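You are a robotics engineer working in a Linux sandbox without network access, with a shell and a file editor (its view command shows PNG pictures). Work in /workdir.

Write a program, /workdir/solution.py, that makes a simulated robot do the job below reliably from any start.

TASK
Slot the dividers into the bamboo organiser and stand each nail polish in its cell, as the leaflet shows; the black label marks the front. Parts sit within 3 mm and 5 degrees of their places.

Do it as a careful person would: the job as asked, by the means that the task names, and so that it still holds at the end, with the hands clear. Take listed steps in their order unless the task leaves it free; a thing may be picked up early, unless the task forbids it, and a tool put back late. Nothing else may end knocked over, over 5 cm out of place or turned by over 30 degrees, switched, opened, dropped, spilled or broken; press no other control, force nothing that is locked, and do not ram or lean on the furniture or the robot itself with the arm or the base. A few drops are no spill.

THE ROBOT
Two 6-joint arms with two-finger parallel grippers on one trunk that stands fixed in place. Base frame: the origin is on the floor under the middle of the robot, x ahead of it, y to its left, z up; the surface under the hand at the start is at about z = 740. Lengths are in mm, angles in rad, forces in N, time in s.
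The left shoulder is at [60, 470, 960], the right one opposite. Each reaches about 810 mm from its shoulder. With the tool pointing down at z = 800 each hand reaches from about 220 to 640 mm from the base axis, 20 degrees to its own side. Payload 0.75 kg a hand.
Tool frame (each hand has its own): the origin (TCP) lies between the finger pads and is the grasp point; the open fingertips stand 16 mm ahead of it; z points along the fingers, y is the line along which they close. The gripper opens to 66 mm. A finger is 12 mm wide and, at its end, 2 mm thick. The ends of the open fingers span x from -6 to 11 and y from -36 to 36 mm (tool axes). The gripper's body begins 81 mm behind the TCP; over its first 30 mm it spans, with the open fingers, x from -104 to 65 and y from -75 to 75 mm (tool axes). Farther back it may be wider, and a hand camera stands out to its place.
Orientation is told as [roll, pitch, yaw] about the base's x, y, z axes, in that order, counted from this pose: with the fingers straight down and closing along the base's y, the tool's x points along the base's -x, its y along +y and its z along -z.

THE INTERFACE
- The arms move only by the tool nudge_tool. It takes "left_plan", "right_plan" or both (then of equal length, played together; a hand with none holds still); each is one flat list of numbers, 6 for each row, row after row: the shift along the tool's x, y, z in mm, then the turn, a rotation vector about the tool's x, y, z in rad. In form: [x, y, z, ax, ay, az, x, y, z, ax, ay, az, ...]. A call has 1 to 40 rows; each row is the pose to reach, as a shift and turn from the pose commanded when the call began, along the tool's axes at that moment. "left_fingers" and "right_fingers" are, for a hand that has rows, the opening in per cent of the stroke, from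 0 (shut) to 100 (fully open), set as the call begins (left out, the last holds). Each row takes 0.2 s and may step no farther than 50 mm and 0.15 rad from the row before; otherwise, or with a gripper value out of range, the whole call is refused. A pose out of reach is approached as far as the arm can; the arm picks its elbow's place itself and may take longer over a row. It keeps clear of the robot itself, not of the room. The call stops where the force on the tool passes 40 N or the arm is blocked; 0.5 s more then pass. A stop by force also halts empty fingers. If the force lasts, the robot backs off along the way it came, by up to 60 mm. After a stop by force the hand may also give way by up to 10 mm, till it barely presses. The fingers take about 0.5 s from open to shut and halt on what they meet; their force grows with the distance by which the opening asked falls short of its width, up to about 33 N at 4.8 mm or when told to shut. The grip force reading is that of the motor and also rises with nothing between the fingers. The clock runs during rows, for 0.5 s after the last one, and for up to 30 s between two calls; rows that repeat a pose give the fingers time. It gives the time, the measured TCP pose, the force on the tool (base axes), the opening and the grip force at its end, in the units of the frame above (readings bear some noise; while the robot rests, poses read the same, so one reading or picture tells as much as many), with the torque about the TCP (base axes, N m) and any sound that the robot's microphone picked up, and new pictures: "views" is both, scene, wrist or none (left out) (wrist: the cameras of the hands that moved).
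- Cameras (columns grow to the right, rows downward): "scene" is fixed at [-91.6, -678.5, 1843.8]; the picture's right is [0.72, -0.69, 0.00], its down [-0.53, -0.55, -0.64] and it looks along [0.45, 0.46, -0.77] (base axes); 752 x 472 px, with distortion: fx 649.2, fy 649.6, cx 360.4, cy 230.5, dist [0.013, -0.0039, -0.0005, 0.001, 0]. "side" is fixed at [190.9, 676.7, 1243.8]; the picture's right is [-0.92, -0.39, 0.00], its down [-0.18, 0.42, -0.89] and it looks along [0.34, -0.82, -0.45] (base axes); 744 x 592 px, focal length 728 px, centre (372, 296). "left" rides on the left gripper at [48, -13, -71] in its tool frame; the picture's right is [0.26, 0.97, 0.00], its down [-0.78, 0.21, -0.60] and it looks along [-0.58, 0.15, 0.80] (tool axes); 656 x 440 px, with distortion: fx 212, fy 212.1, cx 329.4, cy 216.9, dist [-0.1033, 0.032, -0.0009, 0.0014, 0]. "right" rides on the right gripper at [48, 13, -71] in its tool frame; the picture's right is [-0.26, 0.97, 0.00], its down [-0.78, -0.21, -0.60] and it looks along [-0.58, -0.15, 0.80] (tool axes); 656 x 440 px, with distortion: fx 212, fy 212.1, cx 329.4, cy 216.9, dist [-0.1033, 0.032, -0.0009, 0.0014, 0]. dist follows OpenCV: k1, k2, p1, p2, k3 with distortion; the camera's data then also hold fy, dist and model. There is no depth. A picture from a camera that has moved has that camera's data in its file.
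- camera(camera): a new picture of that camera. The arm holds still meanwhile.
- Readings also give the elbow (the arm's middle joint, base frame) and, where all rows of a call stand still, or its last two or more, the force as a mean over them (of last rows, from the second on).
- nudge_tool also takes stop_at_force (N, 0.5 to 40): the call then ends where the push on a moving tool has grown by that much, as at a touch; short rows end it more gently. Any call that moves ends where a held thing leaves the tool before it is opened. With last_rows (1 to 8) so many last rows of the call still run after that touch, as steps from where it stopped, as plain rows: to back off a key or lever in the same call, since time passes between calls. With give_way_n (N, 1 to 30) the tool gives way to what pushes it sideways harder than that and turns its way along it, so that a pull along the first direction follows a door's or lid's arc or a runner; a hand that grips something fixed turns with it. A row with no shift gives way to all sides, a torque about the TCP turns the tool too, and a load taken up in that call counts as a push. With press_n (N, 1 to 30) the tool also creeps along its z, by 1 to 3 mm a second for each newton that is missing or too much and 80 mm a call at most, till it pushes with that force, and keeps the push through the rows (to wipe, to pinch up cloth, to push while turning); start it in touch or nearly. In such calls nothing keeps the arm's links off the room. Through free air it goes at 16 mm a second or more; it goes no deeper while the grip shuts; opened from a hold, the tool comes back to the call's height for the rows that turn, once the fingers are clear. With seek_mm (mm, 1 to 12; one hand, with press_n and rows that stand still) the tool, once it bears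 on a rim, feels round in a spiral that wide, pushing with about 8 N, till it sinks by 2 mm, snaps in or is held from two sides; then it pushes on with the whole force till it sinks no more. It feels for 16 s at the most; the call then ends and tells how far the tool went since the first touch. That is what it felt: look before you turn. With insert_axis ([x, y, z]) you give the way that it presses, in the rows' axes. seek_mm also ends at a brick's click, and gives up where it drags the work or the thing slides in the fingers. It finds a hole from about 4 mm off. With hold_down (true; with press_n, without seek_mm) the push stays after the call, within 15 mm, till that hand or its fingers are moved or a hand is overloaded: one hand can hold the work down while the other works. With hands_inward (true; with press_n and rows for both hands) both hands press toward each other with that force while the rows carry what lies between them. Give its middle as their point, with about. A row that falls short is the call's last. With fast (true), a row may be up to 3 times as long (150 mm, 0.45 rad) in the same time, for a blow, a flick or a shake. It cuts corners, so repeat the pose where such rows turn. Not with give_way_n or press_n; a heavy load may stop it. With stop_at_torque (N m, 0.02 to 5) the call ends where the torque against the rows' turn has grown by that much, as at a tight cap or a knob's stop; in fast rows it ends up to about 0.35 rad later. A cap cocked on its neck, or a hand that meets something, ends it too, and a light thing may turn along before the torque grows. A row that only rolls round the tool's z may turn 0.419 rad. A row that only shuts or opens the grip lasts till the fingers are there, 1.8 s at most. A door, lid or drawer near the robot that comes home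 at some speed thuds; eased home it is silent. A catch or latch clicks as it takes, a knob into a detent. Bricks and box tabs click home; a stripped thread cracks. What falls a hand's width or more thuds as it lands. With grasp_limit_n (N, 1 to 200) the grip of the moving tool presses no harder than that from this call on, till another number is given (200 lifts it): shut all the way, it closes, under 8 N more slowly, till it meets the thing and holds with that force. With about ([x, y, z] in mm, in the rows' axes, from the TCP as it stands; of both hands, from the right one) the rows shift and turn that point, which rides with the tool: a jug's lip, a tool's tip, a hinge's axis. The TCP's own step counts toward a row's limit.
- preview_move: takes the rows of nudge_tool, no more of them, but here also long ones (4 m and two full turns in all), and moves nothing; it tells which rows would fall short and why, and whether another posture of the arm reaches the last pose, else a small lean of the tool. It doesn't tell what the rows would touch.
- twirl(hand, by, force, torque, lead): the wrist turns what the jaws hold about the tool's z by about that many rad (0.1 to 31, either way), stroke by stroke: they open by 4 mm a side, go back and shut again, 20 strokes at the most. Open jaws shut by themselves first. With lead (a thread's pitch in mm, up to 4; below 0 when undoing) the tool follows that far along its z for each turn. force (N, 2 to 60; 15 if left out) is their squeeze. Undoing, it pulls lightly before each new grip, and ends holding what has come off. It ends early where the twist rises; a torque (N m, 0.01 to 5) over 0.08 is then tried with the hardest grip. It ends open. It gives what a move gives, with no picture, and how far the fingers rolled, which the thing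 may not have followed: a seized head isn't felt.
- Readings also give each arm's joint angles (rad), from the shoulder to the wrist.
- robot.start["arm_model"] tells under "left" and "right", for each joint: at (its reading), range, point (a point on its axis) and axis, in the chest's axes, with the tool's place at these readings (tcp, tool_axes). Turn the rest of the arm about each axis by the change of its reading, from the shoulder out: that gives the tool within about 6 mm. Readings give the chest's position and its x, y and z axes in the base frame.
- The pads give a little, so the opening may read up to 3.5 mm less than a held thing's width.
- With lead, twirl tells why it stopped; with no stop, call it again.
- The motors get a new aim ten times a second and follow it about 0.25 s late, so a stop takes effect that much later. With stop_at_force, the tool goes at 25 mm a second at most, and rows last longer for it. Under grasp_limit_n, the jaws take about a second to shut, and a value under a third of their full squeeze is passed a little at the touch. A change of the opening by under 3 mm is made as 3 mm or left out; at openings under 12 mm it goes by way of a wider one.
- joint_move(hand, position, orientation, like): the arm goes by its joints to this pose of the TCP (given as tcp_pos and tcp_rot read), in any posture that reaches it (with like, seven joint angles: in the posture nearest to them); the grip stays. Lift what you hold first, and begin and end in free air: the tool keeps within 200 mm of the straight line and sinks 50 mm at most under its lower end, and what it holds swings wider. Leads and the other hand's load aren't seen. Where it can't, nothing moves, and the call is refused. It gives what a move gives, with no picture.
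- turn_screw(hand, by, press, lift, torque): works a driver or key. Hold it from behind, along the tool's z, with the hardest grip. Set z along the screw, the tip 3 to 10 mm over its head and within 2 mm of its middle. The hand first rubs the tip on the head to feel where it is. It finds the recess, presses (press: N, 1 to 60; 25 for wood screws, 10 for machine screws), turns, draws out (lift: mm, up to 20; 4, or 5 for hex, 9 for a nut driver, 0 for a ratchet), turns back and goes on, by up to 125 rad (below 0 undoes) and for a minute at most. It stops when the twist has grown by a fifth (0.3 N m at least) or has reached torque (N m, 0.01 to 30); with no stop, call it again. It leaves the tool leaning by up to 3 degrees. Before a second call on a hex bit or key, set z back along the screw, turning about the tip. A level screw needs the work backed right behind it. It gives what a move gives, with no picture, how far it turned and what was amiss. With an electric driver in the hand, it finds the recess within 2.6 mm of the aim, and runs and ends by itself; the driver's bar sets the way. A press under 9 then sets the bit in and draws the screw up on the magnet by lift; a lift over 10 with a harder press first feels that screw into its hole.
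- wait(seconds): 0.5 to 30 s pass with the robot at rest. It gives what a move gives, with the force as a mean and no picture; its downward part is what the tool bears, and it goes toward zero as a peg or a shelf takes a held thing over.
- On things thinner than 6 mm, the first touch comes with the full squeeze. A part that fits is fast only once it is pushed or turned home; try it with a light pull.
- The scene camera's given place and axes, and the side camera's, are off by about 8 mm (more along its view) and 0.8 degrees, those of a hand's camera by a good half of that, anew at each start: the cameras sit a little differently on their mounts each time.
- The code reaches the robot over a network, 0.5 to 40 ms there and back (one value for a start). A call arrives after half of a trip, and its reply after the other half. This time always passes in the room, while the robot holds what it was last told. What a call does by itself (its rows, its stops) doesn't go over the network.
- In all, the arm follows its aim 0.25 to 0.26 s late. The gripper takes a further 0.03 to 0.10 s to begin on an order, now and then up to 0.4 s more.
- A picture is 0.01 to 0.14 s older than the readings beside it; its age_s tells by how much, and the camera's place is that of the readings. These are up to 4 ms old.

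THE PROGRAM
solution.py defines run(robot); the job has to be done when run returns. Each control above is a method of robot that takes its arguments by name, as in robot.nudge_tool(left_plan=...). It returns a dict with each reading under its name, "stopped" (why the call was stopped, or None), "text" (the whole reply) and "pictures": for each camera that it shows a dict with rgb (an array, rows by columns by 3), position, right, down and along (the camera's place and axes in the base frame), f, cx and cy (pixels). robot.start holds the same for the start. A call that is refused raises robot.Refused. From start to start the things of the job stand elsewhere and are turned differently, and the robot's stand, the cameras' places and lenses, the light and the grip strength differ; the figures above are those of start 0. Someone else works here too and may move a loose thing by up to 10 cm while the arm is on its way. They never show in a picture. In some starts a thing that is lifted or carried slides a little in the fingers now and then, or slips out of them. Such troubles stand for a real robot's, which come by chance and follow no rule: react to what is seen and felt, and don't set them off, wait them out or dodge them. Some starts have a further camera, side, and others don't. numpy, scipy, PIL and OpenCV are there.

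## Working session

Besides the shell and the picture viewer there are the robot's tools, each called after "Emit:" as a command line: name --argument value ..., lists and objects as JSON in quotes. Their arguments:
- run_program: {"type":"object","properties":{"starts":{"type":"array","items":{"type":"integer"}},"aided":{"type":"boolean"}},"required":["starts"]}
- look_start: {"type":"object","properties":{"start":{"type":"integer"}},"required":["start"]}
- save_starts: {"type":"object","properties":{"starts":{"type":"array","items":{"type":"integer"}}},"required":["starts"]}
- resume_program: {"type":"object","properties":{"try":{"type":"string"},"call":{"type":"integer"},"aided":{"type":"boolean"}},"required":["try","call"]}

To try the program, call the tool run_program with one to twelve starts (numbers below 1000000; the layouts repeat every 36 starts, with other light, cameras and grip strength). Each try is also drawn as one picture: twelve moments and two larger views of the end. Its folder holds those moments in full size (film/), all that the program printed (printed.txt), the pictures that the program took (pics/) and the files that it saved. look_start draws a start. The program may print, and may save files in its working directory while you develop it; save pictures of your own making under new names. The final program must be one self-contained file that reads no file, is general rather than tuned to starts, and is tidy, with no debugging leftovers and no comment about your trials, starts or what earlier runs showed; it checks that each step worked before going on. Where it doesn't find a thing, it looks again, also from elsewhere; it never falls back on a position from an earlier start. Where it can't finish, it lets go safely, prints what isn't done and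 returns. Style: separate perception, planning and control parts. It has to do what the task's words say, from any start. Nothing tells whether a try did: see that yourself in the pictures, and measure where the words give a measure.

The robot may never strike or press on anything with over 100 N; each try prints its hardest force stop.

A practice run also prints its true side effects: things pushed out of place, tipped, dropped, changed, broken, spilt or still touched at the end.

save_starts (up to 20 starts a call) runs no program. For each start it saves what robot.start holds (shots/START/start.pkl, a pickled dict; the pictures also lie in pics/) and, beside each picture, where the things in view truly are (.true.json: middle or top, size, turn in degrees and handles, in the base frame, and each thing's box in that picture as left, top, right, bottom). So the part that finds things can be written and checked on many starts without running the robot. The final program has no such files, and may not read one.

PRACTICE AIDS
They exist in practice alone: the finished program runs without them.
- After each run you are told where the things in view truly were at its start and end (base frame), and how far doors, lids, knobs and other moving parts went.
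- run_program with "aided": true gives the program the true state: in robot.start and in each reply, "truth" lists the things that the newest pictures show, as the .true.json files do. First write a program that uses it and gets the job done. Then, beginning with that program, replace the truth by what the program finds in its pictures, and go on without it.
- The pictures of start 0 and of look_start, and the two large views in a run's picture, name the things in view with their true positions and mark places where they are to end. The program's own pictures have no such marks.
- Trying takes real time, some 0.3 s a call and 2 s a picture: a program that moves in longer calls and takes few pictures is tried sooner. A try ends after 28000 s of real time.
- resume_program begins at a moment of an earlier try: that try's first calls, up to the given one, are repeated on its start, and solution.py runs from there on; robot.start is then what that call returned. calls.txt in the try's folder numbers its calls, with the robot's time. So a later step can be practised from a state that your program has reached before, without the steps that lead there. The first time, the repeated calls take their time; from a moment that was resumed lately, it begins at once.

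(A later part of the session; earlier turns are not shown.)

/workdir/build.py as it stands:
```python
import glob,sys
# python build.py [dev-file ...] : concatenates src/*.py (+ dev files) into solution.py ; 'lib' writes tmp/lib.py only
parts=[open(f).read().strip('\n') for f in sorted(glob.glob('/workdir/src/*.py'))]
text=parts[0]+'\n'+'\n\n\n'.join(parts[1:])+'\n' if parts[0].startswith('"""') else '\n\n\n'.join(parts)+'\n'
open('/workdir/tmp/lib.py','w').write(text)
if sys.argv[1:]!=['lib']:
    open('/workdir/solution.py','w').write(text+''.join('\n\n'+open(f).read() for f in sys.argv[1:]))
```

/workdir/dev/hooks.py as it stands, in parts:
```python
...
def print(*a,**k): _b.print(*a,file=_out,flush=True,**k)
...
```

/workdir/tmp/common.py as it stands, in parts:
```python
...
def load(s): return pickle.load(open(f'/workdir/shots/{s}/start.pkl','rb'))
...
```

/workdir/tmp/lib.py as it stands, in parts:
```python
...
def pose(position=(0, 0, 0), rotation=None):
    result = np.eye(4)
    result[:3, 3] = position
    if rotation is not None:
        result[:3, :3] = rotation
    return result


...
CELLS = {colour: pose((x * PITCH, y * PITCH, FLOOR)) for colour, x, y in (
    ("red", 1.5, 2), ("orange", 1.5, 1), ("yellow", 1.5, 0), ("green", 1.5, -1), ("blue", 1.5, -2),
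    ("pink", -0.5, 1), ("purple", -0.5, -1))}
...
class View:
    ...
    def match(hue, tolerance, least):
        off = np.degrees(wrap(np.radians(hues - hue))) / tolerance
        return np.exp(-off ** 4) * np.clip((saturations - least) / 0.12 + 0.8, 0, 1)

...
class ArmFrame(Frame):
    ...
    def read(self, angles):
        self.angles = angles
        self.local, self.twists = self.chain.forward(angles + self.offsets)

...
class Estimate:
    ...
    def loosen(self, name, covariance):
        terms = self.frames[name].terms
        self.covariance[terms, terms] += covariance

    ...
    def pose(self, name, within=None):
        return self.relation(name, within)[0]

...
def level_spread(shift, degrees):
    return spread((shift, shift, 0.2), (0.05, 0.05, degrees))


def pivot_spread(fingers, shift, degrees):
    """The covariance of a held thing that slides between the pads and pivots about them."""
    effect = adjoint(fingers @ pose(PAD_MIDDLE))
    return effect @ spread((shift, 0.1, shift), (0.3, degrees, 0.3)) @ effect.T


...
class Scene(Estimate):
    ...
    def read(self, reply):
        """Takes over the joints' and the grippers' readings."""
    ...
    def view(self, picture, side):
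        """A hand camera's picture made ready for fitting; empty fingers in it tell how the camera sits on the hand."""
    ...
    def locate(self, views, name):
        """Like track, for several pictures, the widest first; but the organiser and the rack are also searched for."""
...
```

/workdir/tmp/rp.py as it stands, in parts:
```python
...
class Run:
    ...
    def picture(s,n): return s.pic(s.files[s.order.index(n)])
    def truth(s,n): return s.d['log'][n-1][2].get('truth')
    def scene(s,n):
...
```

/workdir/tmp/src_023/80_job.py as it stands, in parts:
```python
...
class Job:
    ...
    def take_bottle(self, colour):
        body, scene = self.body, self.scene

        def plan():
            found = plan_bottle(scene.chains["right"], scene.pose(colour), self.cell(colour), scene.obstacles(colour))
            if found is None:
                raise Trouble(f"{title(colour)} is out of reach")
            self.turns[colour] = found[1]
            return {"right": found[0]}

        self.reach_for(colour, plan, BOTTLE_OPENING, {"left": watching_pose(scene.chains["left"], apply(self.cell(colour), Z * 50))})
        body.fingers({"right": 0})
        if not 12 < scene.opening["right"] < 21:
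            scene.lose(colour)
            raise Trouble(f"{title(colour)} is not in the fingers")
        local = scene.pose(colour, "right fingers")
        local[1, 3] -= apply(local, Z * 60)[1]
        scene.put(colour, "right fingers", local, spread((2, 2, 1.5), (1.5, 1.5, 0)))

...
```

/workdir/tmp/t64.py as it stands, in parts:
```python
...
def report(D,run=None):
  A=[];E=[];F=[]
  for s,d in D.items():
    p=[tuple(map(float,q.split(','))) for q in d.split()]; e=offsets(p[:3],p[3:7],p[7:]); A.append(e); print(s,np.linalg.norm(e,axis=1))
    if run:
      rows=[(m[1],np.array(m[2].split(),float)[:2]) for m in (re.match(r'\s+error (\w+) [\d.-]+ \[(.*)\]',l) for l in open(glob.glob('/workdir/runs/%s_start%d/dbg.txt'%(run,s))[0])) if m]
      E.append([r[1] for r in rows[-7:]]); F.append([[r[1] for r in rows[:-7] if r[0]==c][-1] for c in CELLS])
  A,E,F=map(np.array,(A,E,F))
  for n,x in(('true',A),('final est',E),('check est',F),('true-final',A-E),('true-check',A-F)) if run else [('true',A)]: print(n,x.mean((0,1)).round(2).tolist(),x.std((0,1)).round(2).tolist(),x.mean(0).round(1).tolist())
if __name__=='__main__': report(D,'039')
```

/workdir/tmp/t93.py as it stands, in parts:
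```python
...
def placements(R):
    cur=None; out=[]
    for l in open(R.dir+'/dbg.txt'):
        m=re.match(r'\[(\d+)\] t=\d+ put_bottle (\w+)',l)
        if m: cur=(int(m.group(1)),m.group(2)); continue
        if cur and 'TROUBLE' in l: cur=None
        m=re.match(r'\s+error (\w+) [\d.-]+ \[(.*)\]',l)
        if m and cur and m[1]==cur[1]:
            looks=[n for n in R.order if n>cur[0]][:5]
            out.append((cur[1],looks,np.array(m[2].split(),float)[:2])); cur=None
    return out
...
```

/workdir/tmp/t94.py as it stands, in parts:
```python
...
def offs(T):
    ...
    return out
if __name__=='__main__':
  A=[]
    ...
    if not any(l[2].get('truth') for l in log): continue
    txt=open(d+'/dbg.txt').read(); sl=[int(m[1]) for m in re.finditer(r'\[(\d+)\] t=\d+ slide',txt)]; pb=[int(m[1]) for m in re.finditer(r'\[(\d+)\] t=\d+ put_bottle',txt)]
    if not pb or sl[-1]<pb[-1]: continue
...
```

Emit:
run_program --starts '[222,226,227,198,199,200,201,202,203,204,205,206]' --aided true

```text
start 222: the program ran to its end; ended at 769 s after 463 calls; force stops 0; side effects: none; picture: runs/050_start222/film.png
truly, at the start (base frame, mm): long divider middle [565.0, 332.0, 765.0], turned -2.0 degrees; long divider middle [563.0, 266.0, 765.0], turned -2.0 degrees; long divider middle [561.0, 200.0, 765.0], turned -2.0 degrees; short divider middle [566.0, 365.0, 765.0], turned -2.0 degrees; short divider middle [564.0, 299.0, 765.0], turned -2.0 degrees; short divider middle [562.0, 233.0, 765.0], turned -2.0 degrees; short divider middle [560.0, 167.0, 765.0], turned -2.0 degrees; nail polish bottle middle [592.0, -337.0, 784.0], turned -90.0 degrees; nail polish bottle middle [528.0, -263.0, 784.0], turned -90.0 degrees; nail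 polish bottle middle [464.0, -337.0, 784.0], turned -90.0 degrees; nail polish bottle middle [656.0, -263.0, 784.0], turned -90.0 degrees; nail polish bottle middle [464.0, -263.0, 784.0], turned -90.0 degrees; nail polish bottle middle [528.0, -337.0, 784.0], turned -90.0 degrees; nail polish bottle middle [592.0, -263.0, 784.0], turned -90.0 degrees; divider tray middle [563.0, 266.0, 749.0], turned -92.0 degrees; bamboo organiser middle [540.0, -40.0, 763.0], turned -90.0 degrees
truly, at the end (base frame, mm): long divider middle [486.0, -38.0, 766.0], turned -90.0 degrees; long divider middle [537.0, -38.0, 766.0], turned -90.0 degrees; long divider middle [588.0, -38.0, 766.0], turned -90.0 degrees; short divider middle [538.0, -114.0, 766.0], turned 0.0 degrees; short divider middle [537.0, -64.0, 766.0], turned 0.0 degrees; short divider middle [537.0, -12.0, 766.0], turned 0.0 degrees; short divider middle [537.0, 39.0, 766.0], turned 0.0 degrees; nail polish bottle middle [613.0, 63.0, 785.0], turned -90.0 degrees; nail polish bottle middle [614.0, 14.0, 785.0], turned -90.0 degrees; nail polish bottle middle [614.0, -39.0, 785.0], turned -90.0 degrees; nail polish bottle middle [614.0, -89.0, 785.0], turned -90.0 degrees; nail polish bottle middle [613.0, -140.0, 785.0], turned -90.0 degrees; nail polish bottle middle [511.0, 13.0, 785.0], turned -91.0 degrees; nail polish bottle middle [511.0, -87.0, 785.0], turned -90.0 degrees; white tray middle [560.0, -300.0, 745.0], turned -90.0 degrees; divider tray middle [563.0, 266.0, 749.0], turned -92.0 degrees
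[262] TROUBLE the red bottle is not in the middle of its cell
calls 463 looks 171 real 894 cpu 70

start 226: the program ran to its end; ended at 733 s after 423 calls; force stops 0; side effects: none; picture: runs/050_start226/film.png
truly, at the start (base frame, mm): long divider middle [565.0, 344.0, 765.0], turned -8.0 degrees; long divider middle [556.0, 279.0, 765.0], turned -8.0 degrees; long divider middle [547.0, 213.0, 765.0], turned -8.0 degrees; short divider middle [570.0, 377.0, 765.0], turned -8.0 degrees; short divider middle [561.0, 311.0, 765.0], turned -8.0 degrees; short divider middle [552.0, 246.0, 765.0], turned -8.0 degrees; short divider middle [543.0, 180.0, 765.0], turned -8.0 degrees; nail polish bottle middle [592.0, -337.0, 784.0], turned -90.0 degrees; nail polish bottle middle [528.0, -263.0, 784.0], turned -90.0 degrees; nail polish bottle middle [464.0, -337.0, 784.0], turned -90.0 degrees; nail polish bottle middle [656.0, -263.0, 784.0], turned -90.0 degrees; nail polish bottle middle [464.0, -263.0, 784.0], turned -90.0 degrees; nail polish bottle middle [528.0, -337.0, 784.0], turned -90.0 degrees; nail polish bottle middle [592.0, -263.0, 784.0], turned -90.0 degrees; divider tray middle [556.0, 279.0, 749.0], turned -98.0 degrees; bamboo organiser middle [540.0, -40.0, 763.0], turned -90.0 degrees
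truly, at the end (base frame, mm): long divider middle [485.0, -37.0, 766.0], turned -90.0 degrees; long divider middle [536.0, -37.0, 766.0], turned -90.0 degrees; long divider middle [587.0, -38.0, 766.0], turned -90.0 degrees; short divider middle [537.0, -114.0, 766.0], turned 0.0 degrees; short divider middle [537.0, -62.0, 766.0], turned 0.0 degrees; short divider middle [537.0, -12.0, 766.0], turned 0.0 degrees; short divider middle [536.0, 40.0, 766.0], turned 0.0 degrees; nail polish bottle middle [611.0, 64.0, 785.0], turned -90.0 degrees; nail polish bottle middle [612.0, 13.0, 785.0], turned -90.0 degrees; nail polish bottle middle [613.0, -38.0, 785.0], turned -90.0 degrees; nail polish bottle middle [611.0, -88.0, 785.0], turned -90.0 degrees; nail polish bottle middle [612.0, -139.0, 785.0], turned -90.0 degrees; nail polish bottle middle [510.0, 14.0, 785.0], turned -91.0 degrees; nail polish bottle middle [510.0, -88.0, 785.0], turned -91.0 degrees; divider tray middle [557.0, 280.0, 749.0], turned -98.0 degrees; white tray middle [560.0, -300.0, 745.0], turned -90.0 degrees
calls 423 looks 160 real 867 cpu 72

start 227: the program ran to its end; ended at 721 s after 426 calls; force stops 0; side effects: none; picture: runs/050_start227/film.png
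truly, at the start (base frame, mm): long divider middle [555.0, 390.0, 765.0], turned -2.0 degrees; long divider middle [553.0, 324.0, 765.0], turned -2.0 degrees; long divider middle [551.0, 258.0, 765.0], turned -2.0 degrees; short divider middle [557.0, 423.0, 765.0], turned -2.0 degrees; short divider middle [554.0, 357.0, 765.0], turned -2.0 degrees; short divider middle [552.0, 291.0, 765.0], turned -2.0 degrees; short divider middle [550.0, 225.0, 765.0], turned -2.0 degrees; nail polish bottle middle [592.0, -287.0, 784.0], turned -90.0 degrees; nail polish bottle middle [528.0, -213.0, 784.0], turned -90.0 degrees; nail polish bottle middle [464.0, -287.0, 784.0], turned -90.0 degrees; nail polish bottle middle [656.0, -213.0, 784.0], turned -90.0 degrees; nail polish bottle middle [464.0, -213.0, 784.0], turned -90.0 degrees; nail polish bottle middle [528.0, -287.0, 784.0], turned -90.0 degrees; nail polish bottle middle [592.0, -213.0, 784.0], turned -90.0 degrees; bamboo organiser middle [540.0, 10.0, 763.0], turned -90.0 degrees; divider tray middle [553.0, 324.0, 749.0], turned -92.0 degrees
truly, at the end (base frame, mm): long divider middle [485.0, 8.0, 766.0], turned -90.0 degrees; long divider middle [536.0, 9.0, 766.0], turned -90.0 degrees; long divider middle [587.0, 9.0, 766.0], turned -89.0 degrees; short divider middle [537.0, -68.0, 766.0], turned 1.0 degrees; short divider middle [536.0, -16.0, 766.0], turned 0.0 degrees; short divider middle [536.0, 34.0, 766.0], turned 0.0 degrees; short divider middle [535.0, 85.0, 766.0], turned 0.0 degrees; nail polish bottle middle [609.0, 110.0, 785.0], turned -90.0 degrees; nail polish bottle middle [611.0, 59.0, 785.0], turned -90.0 degrees; nail polish bottle middle [613.0, 9.0, 785.0], turned -90.0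 degrees; nail polish bottle middle [612.0, -43.0, 785.0], turned -90.0 degrees; nail polish bottle middle [614.0, -91.0, 785.0], turned -90.0 degrees; nail polish bottle middle [509.0, 60.0, 785.0], turned -90.0 degrees; nail polish bottle middle [510.0, -42.0, 785.0], turned -90.0 degrees; divider tray middle [553.0, 325.0, 749.0], turned -92.0 degrees; white tray middle [560.0, -250.0, 745.0], turned -90.0 degrees
calls 426 looks 162 real 844 cpu 68

start 198: the program ran to its end; ended at 744 s after 447 calls; force stops 0; side effects: none; picture: runs/050_start198/film.png
truly, at the start (base frame, mm): long divider middle [564.0, 381.0, 765.0], turned -4.0 degrees; long divider middle [559.0, 315.0, 765.0], turned -4.0 degrees; long divider middle [554.0, 249.0, 765.0], turned -4.0 degrees; short divider middle [567.0, 414.0, 765.0], turned -4.0 degrees; short divider middle [562.0, 348.0, 765.0], turned -4.0 degrees; short divider middle [557.0, 282.0, 765.0], turned -4.0 degrees; short divider middle [552.0, 216.0, 765.0], turned -4.0 degrees; nail polish bottle middle [592.0, -287.0, 784.0], turned -90.0 degrees; nail polish bottle middle [528.0, -213.0, 784.0], turned -90.0 degrees; nail polish bottle middle [464.0, -287.0, 784.0], turned -90.0 degrees; nail polish bottle middle [656.0, -213.0, 784.0], turned -90.0 degrees; nail polish bottle middle [464.0, -213.0, 784.0], turned -90.0 degrees; nail polish bottle middle [528.0, -287.0, 784.0], turned -90.0 degrees; nail polish bottle middle [592.0, -213.0, 784.0], turned -90.0 degrees; bamboo organiser middle [540.0, 10.0, 763.0], turned -90.0 degrees; white tray middle [560.0, -250.0, 745.0], turned -90.0 degrees
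truly, at the end (base frame, mm): long divider middle [483.0, 9.0, 766.0], turned -89.0 degrees; long divider middle [534.0, 9.0, 766.0], turned -89.0 degrees; long divider middle [585.0, 10.0, 766.0], turned -89.0 degrees; short divider middle [535.0, -67.0, 766.0], turned 1.0 degrees; short divider middle [535.0, -16.0, 766.0], turned 1.0 degrees; short divider middle [534.0, 35.0, 766.0], turned 1.0 degrees; short divider middle [534.0, 86.0, 766.0], turned 1.0 degrees; nail polish bottle middle [609.0, 112.0, 785.0], turned -89.0 degrees; nail polish bottle middle [610.0, 61.0, 785.0], turned -90.0 degrees; nail polish bottle middle [609.0, 10.0, 785.0], turned -91.0 degrees; nail polish bottle middle [610.0, -41.0, 785.0], turned -89.0 degrees; nail polish bottle middle [611.0, -91.0, 785.0], turned -90.0 degrees; nail polish bottle middle [508.0, 60.0, 785.0], turned -90.0 degrees; nail polish bottle middle [509.0, -41.0, 785.0], turned -90.0 degrees; divider tray middle [559.0, 315.0, 749.0], turned -94.0 degrees; white tray middle [560.0, -250.0, 745.0], turned -90.0 degrees
calls 447 looks 166 real 854 cpu 58

start 199: the program ran to its end; ended at 807 s after 496 calls; force stops 0; side effects: none; picture: runs/050_start199/film.png
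truly, at the start (base frame, mm): long divider middle [558.0, 338.0, 765.0], turned -2.0 degrees; long divider middle [557.0, 272.0, 765.0], turned -2.0 degrees; long divider middle [555.0, 206.0, 765.0], turned -2.0 degrees; short divider middle [559.0, 371.0, 765.0], turned -2.0 degrees; short divider middle [558.0, 305.0, 765.0], turned -2.0 degrees; short divider middle [556.0, 239.0, 765.0], turned -2.0 degrees; short divider middle [554.0, 173.0, 765.0], turned -2.0 degrees; nail polish bottle middle [592.0, -337.0, 784.0], turned -90.0 degrees; nail polish bottle middle [528.0, -263.0, 784.0], turned -90.0 degrees; nail polish bottle middle [464.0, -337.0, 784.0], turned -90.0 degrees; nail polish bottle middle [656.0, -263.0, 784.0], turned -90.0 degrees; nail polish bottle middle [464.0, -263.0, 784.0], turned -90.0 degrees; nail polish bottle middle [528.0, -337.0, 784.0], turned -90.0 degrees; nail polish bottle middle [592.0, -263.0, 784.0], turned -90.0 degrees; bamboo organiser middle [540.0, -40.0, 763.0], turned -90.0 degrees; divider tray middle [557.0, 272.0, 749.0], turned -92.0 degrees
truly, at the end (base frame, mm): long divider middle [486.0, -38.0, 766.0], turned -90.0 degrees; long divider middle [536.0, -38.0, 766.0], turned -90.0 degrees; long divider middle [588.0, -38.0, 766.0], turned -90.0 degrees; short divider middle [537.0, -114.0, 766.0], turned 0.0 degrees; short divider middle [536.0, -63.0, 766.0], turned 0.0 degrees; short divider middle [536.0, -12.0, 766.0], turned 0.0 degrees; short divider middle [536.0, 39.0, 766.0], turned 0.0 degrees; nail polish bottle middle [613.0, 63.0, 785.0], turned -90.0 degrees; nail polish bottle middle [612.0, 14.0, 785.0], turned -90.0 degrees; nail polish bottle middle [613.0, -38.0, 785.0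], turned -88.0 degrees; nail polish bottle middle [614.0, -88.0, 785.0], turned -90.0 degrees; nail polish bottle middle [614.0, -140.0, 785.0], turned -90.0 degrees; nail polish bottle middle [511.0, 13.0, 785.0], turned -90.0 degrees; nail polish bottle middle [511.0, -89.0, 785.0], turned -90.0 degrees; white tray middle [560.0, -300.0, 745.0], turned -90.0 degrees; divider tray middle [557.0, 272.0, 749.0], turned -92.0 degrees
[270] TROUBLE the red bottle is not in the middle of its cell
[448] TROUBLE the purple bottle is not in the middle of its cell
calls 496 looks 190 real 936 cpu 69

start 200: the program ran to its end; ended at 713 s after 426 calls; force stops 0; side effects: none; picture: runs/050_start200/film.png
truly, at the start (base frame, mm): long divider middle [552.0, 371.0, 765.0], turned -1.0 degrees; long divider middle [551.0, 305.0, 765.0], turned -1.0 degrees; long divider middle [551.0, 239.0, 765.0], turned -1.0 degrees; short divider middle [552.0, 404.0, 765.0], turned -1.0 degrees; short divider middle [552.0, 338.0, 765.0], turned -1.0 degrees; short divider middle [551.0, 272.0, 765.0], turned -1.0 degrees; short divider middle [550.0, 206.0, 765.0], turned -1.0 degrees; nail polish bottle middle [592.0, -287.0, 784.0], turned -90.0 degrees; nail polish bottle middle [528.0, -213.0, 784.0], turned -90.0 degrees; nail polish bottle middle [464.0, -287.0, 784.0], turned -90.0 degrees; nail polish bottle middle [656.0, -213.0, 784.0], turned -90.0 degrees; nail polish bottle middle [464.0, -213.0, 784.0], turned -90.0 degrees; nail polish bottle middle [528.0, -287.0, 784.0], turned -90.0 degrees; nail polish bottle middle [592.0, -213.0, 784.0], turned -90.0 degrees; bamboo organiser middle [540.0, 10.0, 763.0], turned -90.0 degrees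; white tray middle [560.0, -250.0, 745.0], turned -90.0 degrees
truly, at the end (base frame, mm): long divider middle [484.0, 10.0, 766.0], turned -90.0 degrees; long divider middle [534.0, 10.0, 766.0], turned -89.0 degrees; long divider middle [585.0, 10.0, 766.0], turned -89.0 degrees; short divider middle [535.0, -67.0, 766.0], turned 0.0 degrees; short divider middle [535.0, -16.0, 766.0], turned 0.0 degrees; short divider middle [534.0, 36.0, 766.0], turned 1.0 degrees; short divider middle [534.0, 86.0, 766.0], turned 0.0 degrees; nail polish bottle middle [608.0, 111.0, 785.0], turned -90.0 degrees; nail polish bottle middle [611.0, 62.0, 785.0], turned -90.0 degrees; nail polish bottle middle [610.0, 11.0, 785.0], turned -90.0 degrees; nail polish bottle middle [610.0, -40.0, 785.0], turned -90.0 degrees; nail polish bottle middle [612.0, -91.0, 785.0], turned -90.0 degrees; nail polish bottle middle [509.0, 61.0, 785.0], turned -90.0 degrees; nail polish bottle middle [509.0, -41.0, 785.0], turned -91.0 degrees; divider tray middle [551.0, 305.0, 749.0], turned -91.0 degrees; white tray middle [560.0, -250.0, 745.0], turned -90.0 degrees
calls 426 looks 160 real 811 cpu 52

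start 201: the program ran to its end; ended at 799 s after 485 calls; force stops 0; side effects: none; picture: runs/050_start201/film.png
truly, at the start (base frame, mm): long divider middle [560.0, 325.0, 765.0], turned 1.0 degrees; long divider middle [561.0, 259.0, 765.0], turned 1.0 degrees; long divider middle [563.0, 193.0, 765.0], turned 1.0 degrees; short divider middle [560.0, 358.0, 765.0], turned 1.0 degrees; short divider middle [561.0, 292.0, 765.0], turned 1.0 degrees; short divider middle [562.0, 226.0, 765.0], turned 1.0 degrees; short divider middle [563.0, 160.0, 765.0], turned 1.0 degrees; nail polish bottle middle [592.0, -337.0, 784.0], turned -90.0 degrees; nail polish bottle middle [528.0, -263.0, 784.0], turned -90.0 degrees; nail polish bottle middle [464.0, -337.0, 784.0], turned -90.0 degrees; nail polish bottle middle [656.0, -263.0, 784.0], turned -90.0 degrees; nail polish bottle middle [464.0, -263.0, 784.0], turned -90.0 degrees; nail polish bottle middle [528.0, -337.0, 784.0], turned -90.0 degrees; nail polish bottle middle [592.0, -263.0, 784.0], turned -90.0 degrees; divider tray middle [561.0, 259.0, 749.0], turned -89.0 degrees; bamboo organiser middle [540.0, -40.0, 763.0], turned -90.0 degrees
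truly, at the end (base frame, mm): long divider middle [486.0, -36.0, 766.0], turned -90.0 degrees; long divider middle [537.0, -36.0, 766.0], turned -90.0 degrees; long divider middle [588.0, -36.0, 766.0], turned -90.0 degrees; short divider middle [537.0, -113.0, 766.0], turned 0.0 degrees; short divider middle [537.0, -61.0, 766.0], turned 0.0 degrees; short divider middle [537.0, -10.0, 766.0], turned 0.0 degrees; short divider middle [536.0, 40.0, 766.0], turned 0.0 degrees; nail polish bottle middle [612.0, 65.0, 785.0], turned -89.0 degrees; nail polish bottle middle [613.0, 15.0, 785.0], turned -89.0 degrees; nail polish bottle middle [613.0, -35.0, 785.0], turned -90.0 degrees; nail polish bottle middle [613.0, -86.0, 785.0], turned -89.0 degrees; nail polish bottle middle [613.0, -137.0, 785.0], turned -89.0 degrees; nail polish bottle middle [510.0, 15.0, 785.0], turned -89.0 degrees; nail polish bottle middle [510.0, -86.0, 785.0], turned -89.0 degrees; white tray middle [560.0, -300.0, 745.0], turned -90.0 degrees; divider tray middle [561.0, 259.0, 749.0], turned -89.0 degrees
[256] TROUBLE the red bottle is not in the middle of its cell
[284] TROUBLE the red bottle is not in the middle of its cell
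calls 485 looks 182 real 945 cpu 80

start 202: the program ran to its end; ended at 731 s after 426 calls; force stops 0; side effects: none; picture: runs/050_start202/film.png
truly, at the start (base frame, mm): long divider middle [548.0, 333.0, 765.0], turned 8.0 degrees; long divider middle [557.0, 268.0, 765.0], turned 8.0 degrees; long divider middle [565.0, 202.0, 765.0], turned 8.0 degrees; short divider middle [543.0, 366.0, 765.0], turned 8.0 degrees; short divider middle [552.0, 300.0, 765.0], turned 8.0 degrees; short divider middle [561.0, 235.0, 765.0], turned 8.0 degrees; short divider middle [570.0, 170.0, 765.0], turned 8.0 degrees; nail polish bottle middle [592.0, -337.0, 784.0], turned -90.0 degrees; nail polish bottle middle [528.0, -263.0, 784.0], turned -90.0 degrees; nail polish bottle middle [464.0, -337.0, 784.0], turned -90.0 degrees; nail polish bottle middle [656.0, -263.0, 784.0], turned -90.0 degrees; nail polish bottle middle [464.0, -263.0, 784.0], turned -90.0 degrees; nail polish bottle middle [528.0, -337.0, 784.0], turned -90.0 degrees; nail polish bottle middle [592.0, -263.0, 784.0], turned -90.0 degrees; bamboo organiser middle [540.0, -40.0, 763.0], turned -90.0 degrees; white tray middle [560.0, -300.0, 745.0], turned -90.0 degrees
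truly, at the end (base frame, mm): long divider middle [484.0, -36.0, 766.0], turned -90.0 degrees; long divider middle [535.0, -37.0, 766.0], turned -90.0 degrees; long divider middle [586.0, -37.0, 766.0], turned -90.0 degrees; short divider middle [534.0, -113.0, 766.0], turned 0.0 degrees; short divider middle [535.0, -63.0, 766.0], turned 0.0 degrees; short divider middle [535.0, -11.0, 766.0], turned 0.0 degrees; short divider middle [534.0, 40.0, 766.0], turned 0.0 degrees; nail polish bottle middle [609.0, 66.0, 785.0], turned -90.0 degrees; nail polish bottle middle [610.0, 14.0, 785.0], turned -89.0 degrees; nail polish bottle middle [611.0, -38.0, 785.0], turned -90.0 degrees; nail polish bottle middle [610.0, -87.0, 785.0], turned -89.0 degrees; nail polish bottle middle [612.0, -139.0, 785.0], turned -89.0 degrees; nail polish bottle middle [509.0, 14.0, 785.0], turned -89.0 degrees; nail polish bottle middle [509.0, -87.0, 785.0], turned -89.0 degrees; divider tray middle [556.0, 269.0, 749.0], turned -82.0 degrees; white tray middle [560.0, -300.0, 745.0], turned -90.0 degrees
calls 426 looks 160 real 865 cpu 71

start 203: the program ran to its end; ended at 836 s after 498 calls; force stops 0; side effects: none; picture: runs/050_start203/film.png
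truly, at the start (base frame, mm): long divider middle [601.0, 337.0, 765.0], turned 3.0 degrees; long divider middle [604.0, 271.0, 765.0], turned 3.0 degrees; long divider middle [607.0, 205.0, 765.0], turned 3.0 degrees; short divider middle [599.0, 370.0, 765.0], turned 3.0 degrees; short divider middle [603.0, 304.0, 765.0], turned 3.0 degrees; short divider middle [606.0, 238.0, 765.0], turned 3.0 degrees; short divider middle [609.0, 173.0, 765.0], turned 3.0 degrees; nail polish bottle middle [642.0, -337.0, 784.0], turned -90.0 degrees; nail polish bottle middle [578.0, -263.0, 784.0], turned -90.0 degrees; nail polish bottle middle [514.0, -337.0, 784.0], turned -90.0 degrees; nail polish bottle middle [706.0, -263.0, 784.0], turned -90.0 degrees; nail polish bottle middle [514.0, -263.0, 784.0], turned -90.0 degrees; nail polish bottle middle [578.0, -337.0, 784.0], turned -90.0 degrees; nail polish bottle middle [642.0, -263.0, 784.0], turned -90.0 degrees
truly, at the end (base frame, mm): long divider middle [534.0, -35.0, 766.0], turned -90.0 degrees; long divider middle [585.0, -35.0, 766.0], turned -90.0 degrees; long divider middle [636.0, -35.0, 766.0], turned -90.0 degrees; short divider middle [586.0, -112.0, 766.0], turned 0.0 degrees; short divider middle [585.0, -61.0, 766.0], turned 0.0 degrees; short divider middle [585.0, -11.0, 766.0], turned 0.0 degrees; short divider middle [586.0, 40.0, 766.0], turned 0.0 degrees; nail polish bottle middle [660.0, 64.0, 785.0], turned -89.0 degrees; nail polish bottle middle [661.0, 14.0, 785.0], turned -89.0 degrees; nail polish bottle middle [662.0, -34.0, 785.0], turned -89.0 degrees; nail polish bottle middle [660.0, -86.0, 785.0], turned -89.0 degrees; nail polish bottle middle [663.0, -137.0, 785.0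], turned -89.0 degrees; nail polish bottle middle [560.0, 15.0, 785.0], turned -89.0 degrees; nail polish bottle middle [558.0, -88.0, 785.0], turned -90.0 degrees; divider tray middle [604.0, 273.0, 749.0], turned -87.0 degrees; white tray middle [610.0, -300.0, 745.0], turned -90.0 degrees
[81] TROUBLE long divider 4 does not find its second groove
[329] TROUBLE the yellow bottle is not in the middle of its cell
[392] TROUBLE the blue bottle is not in the middle of its cell
calls 498 looks 183 real 967 cpu 65

start 204: the program ran to its end; ended at 788 s after 447 calls; force stops 0; side effects: none; picture: runs/050_start204/film.png
truly, at the start (base frame, mm): long divider middle [555.0, 394.0, 765.0], turned -3.0 degrees; long divider middle [552.0, 328.0, 765.0], turned -3.0 degrees; long divider middle [548.0, 263.0, 765.0], turned -3.0 degrees; short divider middle [556.0, 427.0, 765.0], turned -3.0 degrees; short divider middle [553.0, 361.0, 765.0], turned -3.0 degrees; short divider middle [550.0, 295.0, 765.0], turned -3.0 degrees; short divider middle [547.0, 230.0, 765.0], turned -3.0 degrees; nail polish bottle middle [592.0, -287.0, 784.0], turned -90.0 degrees; nail polish bottle middle [528.0, -213.0, 784.0], turned -90.0 degrees; nail polish bottle middle [464.0, -287.0, 784.0], turned -90.0 degrees; nail polish bottle middle [656.0, -213.0, 784.0], turned -90.0 degrees; nail polish bottle middle [464.0, -213.0, 784.0], turned -90.0 degrees; nail polish bottle middle [528.0, -287.0, 784.0], turned -90.0 degrees; nail polish bottle middle [592.0, -213.0, 784.0], turned -90.0 degrees; bamboo organiser middle [540.0, 10.0, 763.0], turned -90.0 degrees; divider tray middle [552.0, 328.0, 749.0], turned -93.0 degrees
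truly, at the end (base frame, mm): long divider middle [483.0, 6.0, 766.0], turned -90.0 degrees; long divider middle [534.0, 7.0, 766.0], turned -90.0 degrees; long divider middle [585.0, 7.0, 766.0], turned -90.0 degrees; short divider middle [535.0, -69.0, 766.0], turned 0.0 degrees; short divider middle [534.0, -18.0, 766.0], turned 0.0 degrees; short divider middle [534.0, 32.0, 766.0], turned 1.0 degrees; short divider middle [533.0, 83.0, 766.0], turned 0.0 degrees; nail polish bottle middle [609.0, 108.0, 785.0], turned -89.0 degrees; nail polish bottle middle [609.0, 57.0, 785.0], turned -89.0 degrees; nail polish bottle middle [609.0, 6.0, 785.0], turned -90.0 degrees; nail polish bottle middle [609.0, -44.0, 785.0], turned -89.0 degrees; nail polish bottle middle [611.0, -95.0, 785.0], turned -89.0 degrees; nail polish bottle middle [507.0, 57.0, 785.0], turned -89.0 degrees; nail polish bottle middle [509.0, -44.0, 785.0], turned -89.0 degrees; divider tray middle [552.0, 329.0, 749.0], turned -93.0 degrees; white tray middle [560.0, -250.0, 745.0], turned -90.0 degrees
calls 447 looks 170 real 926 cpu 84

start 205: the program ran to its end; ended at 781 s after 438 calls; force stops 0; side effects: none; picture: runs/050_start205/film.png
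truly, at the start (base frame, mm): long divider middle [596.0, 371.0, 765.0], turned 4.0 degrees; long divider middle [600.0, 305.0, 765.0], turned 4.0 degrees; long divider middle [605.0, 239.0, 765.0], turned 4.0 degrees; short divider middle [593.0, 404.0, 765.0], turned 4.0 degrees; short divider middle [598.0, 338.0, 765.0], turned 4.0 degrees; short divider middle [603.0, 272.0, 765.0], turned 4.0 degrees; short divider middle [607.0, 206.0, 765.0], turned 4.0 degrees; nail polish bottle middle [642.0, -287.0, 784.0], turned -90.0 degrees; nail polish bottle middle [578.0, -213.0, 784.0], turned -90.0 degrees; nail polish bottle middle [514.0, -287.0, 784.0], turned -90.0 degrees; nail polish bottle middle [706.0, -213.0, 784.0], turned -90.0 degrees; nail polish bottle middle [514.0, -213.0, 784.0], turned -90.0 degrees; nail polish bottle middle [578.0, -287.0, 784.0], turned -90.0 degrees; nail polish bottle middle [642.0, -213.0, 784.0], turned -90.0 degrees; bamboo organiser middle [590.0, 10.0, 763.0], turned -90.0 degrees; divider tray middle [600.0, 305.0, 749.0], turned -86.0 degrees
truly, at the end (base frame, mm): long divider middle [533.0, 7.0, 766.0], turned -90.0 degrees; long divider middle [584.0, 7.0, 766.0], turned -90.0 degrees; long divider middle [635.0, 7.0, 766.0], turned -90.0 degrees; short divider middle [584.0, -69.0, 766.0], turned 0.0 degrees; short divider middle [584.0, -18.0, 766.0], turned 0.0 degrees; short divider middle [585.0, 33.0, 766.0], turned 0.0 degrees; short divider middle [584.0, 84.0, 766.0], turned 0.0 degrees; nail polish bottle middle [659.0, 109.0, 785.0], turned -90.0 degrees; nail polish bottle middle [659.0, 57.0, 785.0], turned -90.0 degrees; nail polish bottle middle [662.0, 8.0, 785.0], turned -90.0 degrees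; nail polish bottle middle [661.0, -44.0, 785.0], turned -90.0 degrees; nail polish bottle middle [660.0, -93.0, 785.0], turned -90.0 degrees; nail polish bottle middle [557.0, 58.0, 785.0], turned -89.0 degrees; nail polish bottle middle [560.0, -43.0, 785.0], turned -90.0 degrees; divider tray middle [600.0, 305.0, 749.0], turned -86.0 degrees; white tray middle [610.0, -250.0, 745.0], turned -90.0 degrees
[354] TROUBLE the blue bottle is not in the middle of its cell
[360] TROUBLE the blue bottle is not where it was
calls 438 looks 171 real 917 cpu 78

start 206: the program ran to its end; ended at 1003 s after 599 calls; force stops 0; side effects: none; picture: runs/050_start206/film.png
truly, at the start (base frame, mm): long divider middle [548.0, 223.0, 765.0], turned 2.0 degrees; long divider middle [550.0, 157.0, 765.0], turned 2.0 degrees; long divider middle [553.0, 91.0, 765.0], turned 2.0 degrees; short divider middle [546.0, 256.0, 765.0], turned 2.0 degrees; short divider middle [549.0, 190.0, 765.0], turned 2.0 degrees; short divider middle [551.0, 124.0, 765.0], turned 2.0 degrees; short divider middle [554.0, 58.0, 765.0], turned 2.0 degrees; nail polish bottle middle [592.0, -437.0, 784.0], turned -90.0 degrees; nail polish bottle middle [528.0, -363.0, 784.0], turned -90.0 degrees; nail polish bottle middle [464.0, -437.0, 784.0], turned -90.0 degrees; nail polish bottle middle [656.0, -363.0, 784.0], turned -90.0 degrees; nail polish bottle middle [464.0, -363.0, 784.0], turned -90.0 degrees; nail polish bottle middle [528.0, -437.0, 784.0], turned -90.0 degrees; nail polish bottle middle [592.0, -363.0, 784.0], turned -90.0 degrees; divider tray middle [550.0, 157.0, 749.0], turned -88.0 degrees; bamboo organiser middle [540.0, -140.0, 763.0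], turned -90.0 degrees
truly, at the end (base frame, mm): long divider middle [484.0, -137.0, 766.0], turned -89.0 degrees; long divider middle [535.0, -136.0, 766.0], turned -89.0 degrees; long divider middle [586.0, -135.0, 766.0], turned -89.0 degrees; short divider middle [536.0, -212.0, 766.0], turned 1.0 degrees; short divider middle [535.0, -161.0, 766.0], turned 1.0 degrees; short divider middle [535.0, -110.0, 766.0], turned 1.0 degrees; short divider middle [534.0, -60.0, 766.0], turned 1.0 degrees; nail polish bottle middle [609.0, -34.0, 785.0], turned 178.0 degrees; nail polish bottle middle [610.0, -85.0, 785.0], turned -90.0 degrees; nail polish bottle middle [611.0, -136.0, 785.0], turned -90.0 degrees; nail polish bottle middle [611.0, -186.0, 785.0], turned -89.0 degrees; nail polish bottle middle [613.0, -237.0, 785.0], turned -90.0 degrees; nail polish bottle middle [507.0, -86.0, 785.0], turned -90.0 degrees; nail polish bottle middle [511.0, -188.0, 785.0], turned -91.0 degrees; white tray middle [560.0, -400.0, 745.0], turned -90.0 degrees; bamboo organiser middle [535.0, -136.0, 763.0], turned -89.0 degrees
[117] TROUBLE long divider 6 cannot be brought to its place as it is held
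[336] TROUBLE the red bottle is not in the middle of its cell
[373] TROUBLE the red bottle is not in the middle of its cell
[383] TROUBLE the red bottle slipped out of the fingers
calls 599 looks 218 real 1177 cpu 107
```

```bash
cd /workdir/tmp && cat > t97.py <<'E'
import warnings; warnings.simplefilter('ignore')
from t94 import *
def placings(R):
    """(colour, prelook call, drift, check estimate, true offset at check [mean over later calls], final estimate)"""
    out=[]; cur=None; col=None
    for l in open(R.dir+'/dbg.txt'):
        m=re.match(r'\[(\d+)\] t=\d+ put_bottle (\w+)',l)
        if m: col=m[2]
        m=re.match(r'\[(\d+)\] prelook drift \[(.*)\]',l)
        if m: cur=(int(m[1]),np.array(m[2].split(),float)[:2])
        if 'TROUBLE' in l: cur=None
        m=re.match(r'\s+error (\w+) [\d.-]+ \[(.*)\]',l)
        if m and cur and m[1]==col:
            looks=[n for n in R.order if n>cur[0]][:4]
            true=offs(R.truth(looks[2]) or []).get(col)
            if true is None: true=offs(R.truth(looks[3]) or []).get(col,np.full(2,np.nan))
            out.append((col,looks,cur[1],np.array(m[2].split(),float)[:2],true)); cur=None
    return out
def ends(R):
    o={}
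    for l in R.d['log'][-14:]:
        if l[0]=='camera': o.update(offs(l[2].get('truth') or []))
    return o
if __name__=='__main__':
  A=[];B=[]
  for d in sorted(glob.glob('/workdir/runs/%s_*'%sys.argv[1])):
    R=Run(d.split('/')[-1]); s=''; P=placings(R); end=ends(R)
    fin=dict([(m[1],np.array(m[2].split(),float)[:2]) for m in (re.match(r'\s+error (\w+) [\d.-]+ \[(.*)\]',l) for l in open(R.dir+'/dbg.txt')) if m])
    for c,looks,drift,e,true in P:
        p=R.looks[looks[0]][2][c][0]['local'][:2,3]-CELLS[c][:2,3]
        A.append((*p,*e,*true,*drift)); s+=' %s(%.1f %.1f|%.1f %.1f)'%(c[0],*e,*true)
    for c,looks,drift,e,true in {p[0]:p for p in P}.values():
        if c in end: B.append((*e,*true,*end[c],*fin[c],list(CELLS).index(c)))
    print(d[-3:],s)
  A=np.array(A);B=np.array(B)
  f=lambda n,x:print(n,np.nanmean(x,0).round(2).tolist(),np.nanstd(x,0).round(2).tolist())
  f('pred',A[:,:2]);f('check',A[:,2:4]);f('true',A[:,4:6]);f('true-check',A[:,4:6]-A[:,2:4]);f('check-pred',A[:,2:4]-A[:,:2]);f('true-pred',A[:,4:6]-A[:,:2]);f('drift',A[:,6:8])
  f('end',B[:,4:6]);f('end-true',B[:,4:6]-B[:,2:4]);f('end-check',B[:,4:6]-B[:,:2]);f('end-fin',B[:,4:6]-B[:,6:8]); print(np.sort(np.linalg.norm(B[:,4:6],axis=1))[-10:])
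  for i,c in enumerate(CELLS): b=B[B[:,-1]==i]; f(c,np.c_[b[:,2:4]-b[:,:2],b[:,4:6]-b[:,2:4],b[:,4:6]-b[:,6:8]])
E
python t97.py 050
```

```text
198  r(-0.4 -0.4|-2.3 -0.5) o(-0.2 0.2|-0.8 0.5) y(-1.0 -0.3|-1.2 0.2) g(-0.7 0.3|-1.7 1.0) b(-0.5 0.2|-0.2 0.9) p(0.3 -0.0|-0.1 -0.6) p(-0.2 0.6|-0.1 1.0)
199  r(-3.6 -2.2|-3.3 -3.0) r(-0.4 -0.2|-0.5 -1.5) o(-0.6 0.4|-0.3 -0.1) y(0.4 -0.1|0.2 -0.7) g(0.6 0.1|0.5 -0.4) b(1.3 0.3|0.9 -0.0) p(-0.3 -0.0|-0.8 -0.0) p(-1.7 0.2|-2.0 0.4) p(-0.6 0.1|-0.9 -0.4)
200  r(-1.5 -0.9|-1.5 -1.9) o(0.9 0.1|0.3 0.1) y(-0.2 0.4|-0.8 -0.2) g(-1.3 0.1|-1.8 -0.4) b(0.9 -0.0|0.1 -0.4) p(0.6 0.1|-0.0 0.2) p(0.2 0.2|-0.1 -0.1)
201  r(1.2 -1.3|1.4 -2.1) r(0.8 -1.9|0.4 -2.3) r(-1.6 -0.5|-0.9 -0.5) o(-0.7 -0.6|-0.8 -0.3) y(-0.4 0.2|0.0 1.1) g(-0.8 1.0|0.1 1.3) b(-0.2 0.2|0.4 0.5) p(-0.6 -0.1|-0.6 0.5) p(-1.0 1.0|-0.5 0.9)
202  r(-1.2 0.3|-2.5 0.7) o(-0.7 -0.2|-1.0 0.1) y(0.8 -1.3|0.7 -1.5) g(-0.3 0.7|-0.3 0.5) b(1.1 -0.6|0.4 -1.2) p(0.6 -0.6|0.4 -0.4) p(0.3 0.6|-0.1 0.8)
203  r(-0.7 -1.4|-1.5 -2.3) o(-0.2 -1.2|-0.5 -1.9) y(0.2 1.7|-0.0 1.4) g(-1.3 0.2|-1.9 0.3) b(-1.2 1.8|-1.2 2.6) b(0.9 0.9|1.1 1.0) p(0.2 -0.1|-0.4 0.1) p(-1.1 -0.9|-1.3 -0.7)
204  r(0.6 -0.6|0.4 -1.7) o(0.4 -0.8|-0.0 -1.9) y(-0.5 -1.0|-1.5 -1.1) g(-1.0 -0.3|-2.0 -0.3) b(0.3 -0.5|-0.3 -1.3) p(-0.3 -0.7|-0.4 -0.1) p(0.1 0.2|-0.3 0.7)
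205  r(-0.8 -0.6|-2.1 -0.9) o(-0.9 -1.0|-1.7 -0.9) y(1.4 0.1|1.6 0.2) g(0.8 -0.5|1.0 0.2) b(-1.6 1.3|-0.7 2.2) p(-1.0 -1.2|-1.7 -0.6) p(1.4 0.4|1.0 0.5)
206  r(2.1 -0.0|1.4 -0.0) r(-2.3 -0.0|-2.6 -1.4) r(-0.9 -0.2|-1.1 -1.1) o(-0.1 -0.9|-1.2 -1.1) y(0.1 -0.8|-0.4 -1.5) g(-0.3 0.1|-0.9 -0.1) b(0.4 0.6|-0.6 0.8) p(-1.1 -0.9|-1.2 -0.9) p(1.0 -0.6|-0.0 -0.4)
222  r(-1.3 -2.3|-2.2 -2.9) r(-0.7 -0.9|-1.5 -0.7) o(0.3 0.6|-0.0 0.8) y(0.5 -0.8|0.1 -1.0) g(0.8 -0.1|0.6 0.4) b(-0.3 -0.0|-0.7 0.4) p(-0.1 -0.4|-0.4 0.2) p(-0.1 1.1|-0.2 1.7)
226  r(-1.5 -0.1|-1.5 -0.5) o(-1.3 -0.1|-1.1 -1.2) y(-0.1 -0.2|0.1 -0.6) g(-1.3 0.9|-1.7 0.4) b(-0.2 0.8|-0.5 0.9) p(-0.9 0.3|-0.7 0.3) p(-0.1 0.5|-1.2 0.9)
227  r(-1.2 -0.7|-1.4 -1.8) o(-0.3 -0.8|-0.4 -1.9) y(1.0 -0.4|0.6 -0.9) g(-0.3 -1.6|-1.4 -1.3) b(0.9 0.6|0.5 0.7) p(-0.5 0.9|0.1 1.2) p(-0.2 0.6|-0.9 0.8)
pred [-0.1, -0.03] [0.54, 0.51]
check [-0.25, -0.14] [0.91, 0.77]
true [-0.57, -0.24] [0.97, 1.08]
true-check [-0.32, -0.1] [0.49, 0.54]
check-pred [-0.15, -0.11] [0.66, 0.63]
true-pred [-0.47, -0.21] [0.8, 0.92]
drift [-0.33, -0.4] [0.36, 0.32]
end [-0.58, -0.19] [0.89, 0.92]
end-true [-0.05, -0.03] [0.53, 0.5]
end-check [-0.38, -0.1] [0.48, 0.53]
end-fin [-0.24, 0.09] [0.55, 0.52]
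[1.99 2.08 2.15 2.15 2.21 2.23 2.6  2.64 2.74 2.95]
red [-0.51, -0.53, 0.09, -0.01, -0.23, -0.37] [0.68, 0.55, 0.71, 0.47, 0.71, 0.48]
orange [-0.35, -0.28, 0.01, 0.08, -0.21, 0.08] [0.38, 0.55, 0.45, 0.34, 0.48, 0.43]
yellow [-0.23, -0.18, -0.16, 0.08, -0.44, -0.18] [0.38, 0.45, 0.34, 0.46, 0.35, 0.34]
green [-0.37, 0.05, -0.09, -0.1, -0.17, 0.28] [0.55, 0.42, 0.46, 0.62, 0.47, 0.4]
blue [-0.21, 0.05, -0.09, -0.02, -0.39, 0.59] [0.56, 0.48, 0.53, 0.73, 0.62, 0.59]
pink [-0.24, 0.22, -0.12, -0.12, -0.29, -0.04] [0.36, 0.35, 0.55, 0.32, 0.56, 0.33]
purple [-0.35, 0.15, -0.0, -0.1, 0.06, 0.3] [0.42, 0.32, 0.52, 0.36, 0.38, 0.33]
```

```bash
cd /workdir && python build.py lib && cd tmp && cat > t98.py <<'E'
from t97 import *
def pre(R,c,looks,shift,deg,org=(0.3,0.1),which=(0,1)):
    sc,_=R.scene(looks[0])
    # the part was put on the organiser just before the look: restore it to the fingers from the last watch
    n=[m for m in R.order if m<looks[0]][-2:]
    s0,_=R.scene(n[0]); s0.loosen('organiser',level_spread(0,0)); views=[s0.view(R.picture(m),R.looks[m][1]) for m in n]
    s0.locate(views,'organiser'); s0.loosen(c,pivot_spread(s0.pose('right fingers',c),5,3)); s0.locate(views,c)
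    for l in R.d['log'][n[1]:looks[0]-1]:
        if l[0]!='camera': s0.read(l[2])
    p0=s0.pose(c,'organiser')
    views=[s0.view(R.picture(m),R.looks[m][1]) for m in looks[:2]]; views=[views[i] for i in which]
    s0.loosen('organiser',level_spread(*org)); a=s0.locate(views,'organiser')
    if shift: s0.loosen(c,pivot_spread(s0.pose('right fingers',c),shift,deg))
    b=s0.locate(views,c) if shift is not None else None
    p=s0.pose(c,'organiser')
    return p0[:3,3]-CELLS[c][:3,3],p[:3,3]-CELLS[c][:3,3],p[:2,2],a,b
if __name__=='__main__':
  from multiprocessing import Pool
  def one(d):
    R=Run(d.split('/')[-1]); A=[]
    for c,looks,drift,e,true in placings(R):
        r=[pre(R,c,looks,*o) for o in ((None,None),(0,0),(1,1))]
        A.append((*true,*e,*r[0][0],*r[0][1],*r[1][1],*r[2][1],*r[1][2],r[1][3] is True,r[1][4] is True,list(CELLS).index(c)))
    return A
  cv2.setNumThreads(1)
  A=np.array(sum(Pool(2).map(one,sorted(glob.glob('/workdir/runs/050_*'))),[])); np.save('t98.npy',A)
  f=lambda n,x:print(n,np.nanmean(x,0).round(2).tolist(),np.nanstd(x,0).round(2).tolist())
  for n,k in (('blind',4),('org only',7),('fixed',10),('loose',13)): f(n+' true-',A[:,:2]-A[:,k:k+2]); f(n+' check-',A[:,2:4]-A[:,k:k+2]); f('  z',A[:,k+2])
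  f('tilt deg',np.degrees(A[:,16:18])); print(A[:,18:20].mean(0))
E
OMP_NUM_THREADS=1 OPENBLAS_NUM_THREADS=1 python t98.py
```

```text
blind true- [-0.8, -0.61] [0.72, 0.81]
blind check- [-0.48, -0.51] [0.62, 0.57]
  z 2.54 0.82
org only true- [-0.82, -0.58] [0.58, 0.84]
org only check- [-0.5, -0.49] [0.53, 0.56]
  z 2.24 0.94
fixed true- [-0.81, -0.57] [0.58, 0.84]
fixed check- [-0.49, -0.47] [0.53, 0.56]
  z 2.25 0.93
loose true- [-0.37, -0.02] [0.64, 0.75]
loose check- [-0.05, 0.08] [0.59, 0.53]
  z 2.31 0.94
tilt deg [-0.15, -0.2] [0.29, 0.46]
[1.   0.99]
```

```bash
cd /workdir/tmp && cat > t99.py <<'E'
from t97 import *
A=np.load('t98.npy'); H=[]
for d in sorted(glob.glob('/workdir/runs/050_*')):
    R=Run(d.split('/')[-1])
    for c,looks,drift,e,true in placings(R):
        sc,_=R.scene(looks[0]); T=sc.pose('right tool','organiser'); O=sc.pose('organiser')
        H.append((np.degrees(np.arctan2(-T[1,0],-T[0,0])),np.degrees(np.arccos(-T[2,2])),int(d[-3:]),*O[:2,3]))
H=np.array(H); np.save('t99.npy',H)
f=lambda n,x:print(n,np.nanmean(x,0).round(2).tolist(),np.nanstd(x,0).round(2).tolist())
for i,c in enumerate(CELLS):
    m=A[:,-1]==i; f(c,np.c_[A[m,:2]-A[m,7:9],A[m,:2]-A[m,13:15],A[m,2:4]-A[m,7:9],H[m,:2]])
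r=A[:,:2]-A[:,7:9]; a=np.radians(H[:,0]); rt=np.c_[r[:,0]*np.cos(a)+r[:,1]*np.sin(a),-r[:,0]*np.sin(a)+r[:,1]*np.cos(a)]; f('tool',rt)
for s in np.unique(H[:,2]): f(s,np.c_[rt[H[:,2]==s],r[H[:,2]==s]])
print(np.corrcoef(np.c_[r,A[:,16:18],A[:,9]][np.isfinite(r[:,0])].T).round(2).tolist())
E
python t99.py
```

```text
red [-1.12, -1.43, -0.79, -0.72, -0.68, -0.85, 64.42, 24.22] [0.74, 0.9, 0.8, 0.89, 0.77, 0.74, 10.0, 2.65]
orange [-0.91, -0.76, -0.4, -0.14, -0.56, -0.48, 49.16, 20.12] [0.3, 0.65, 0.43, 0.53, 0.47, 0.29, 9.72, 0.43]
yellow [-0.5, -0.75, 0.06, 0.0, -0.27, -0.58, 52.54, 20.06] [0.42, 0.53, 0.46, 0.54, 0.34, 0.38, 4.43, 0.37]
green [-0.98, -0.25, -0.39, 0.18, -0.61, -0.3, 26.56, 24.67] [0.72, 0.66, 0.7, 0.56, 0.4, 0.63, 10.33, 6.09]
blue [-0.73, -0.41, -0.2, 0.18, -0.53, -0.53, 42.22, 19.81] [0.39, 0.85, 0.48, 0.88, 0.46, 0.51, 9.05, 0.44]
pink [-0.59, -0.13, -0.22, 0.28, -0.35, -0.35, 46.73, 19.6] [0.46, 0.4, 0.55, 0.33, 0.37, 0.31, 4.77, 0.33]
purple [-0.78, 0.01, -0.42, 0.41, -0.43, -0.14, 37.69, 19.89] [0.5, 0.5, 0.49, 0.44, 0.53, 0.42, 12.61, 0.53]
tool [-1.03, 0.29] [0.79, 0.55]
198.0 [-0.96, 0.69, -1.15, -0.19] [0.46, 0.59, 0.62, 0.46]
199.0 [-1.63, 0.12, -0.97, -1.35] [1.05, 0.52, 0.65, 0.92]
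200.0 [-1.25, 0.11, -0.94, -0.85] [0.64, 0.35, 0.45, 0.55]
201.0 [-0.76, 0.2, -0.59, -0.44] [0.47, 0.44, 0.31, 0.63]
202.0 [-0.52, 0.44, -0.63, -0.11] [0.33, 0.45, 0.44, 0.41]
203.0 [-0.94, 0.32, -0.81, -0.41] [1.1, 0.63, 0.62, 1.18]
204.0 [-1.2, 0.33, -0.95, -0.59] [0.48, 0.5, 0.4, 0.8]
205.0 [-0.21, 0.49, -0.46, 0.16] [0.45, 0.66, 0.67, 0.48]
206.0 [-1.11, 0.06, -0.62, -0.9] [0.34, 0.37, 0.47, 0.27]
222.0 [-1.16, 0.53, -1.01, -0.59] [0.93, 0.45, 0.63, 0.97]
226.0 [-1.22, 0.29, -0.93, -0.59] [0.41, 0.69, 0.49, 0.88]
227.0 [-1.32, -0.01, -0.86, -0.92] [0.92, 0.29, 0.68, 0.78]
[[1.0, 0.26, -0.31, -0.02, -0.12], [0.26, 1.0, -0.15, -0.19, -0.21], [-0.31, -0.15, 1.0, 0.28, 0.03], [-0.02, -0.19, 0.28, 1.0, 0.1], [-0.12, -0.21, 0.03, 0.1, 1.0]]
```

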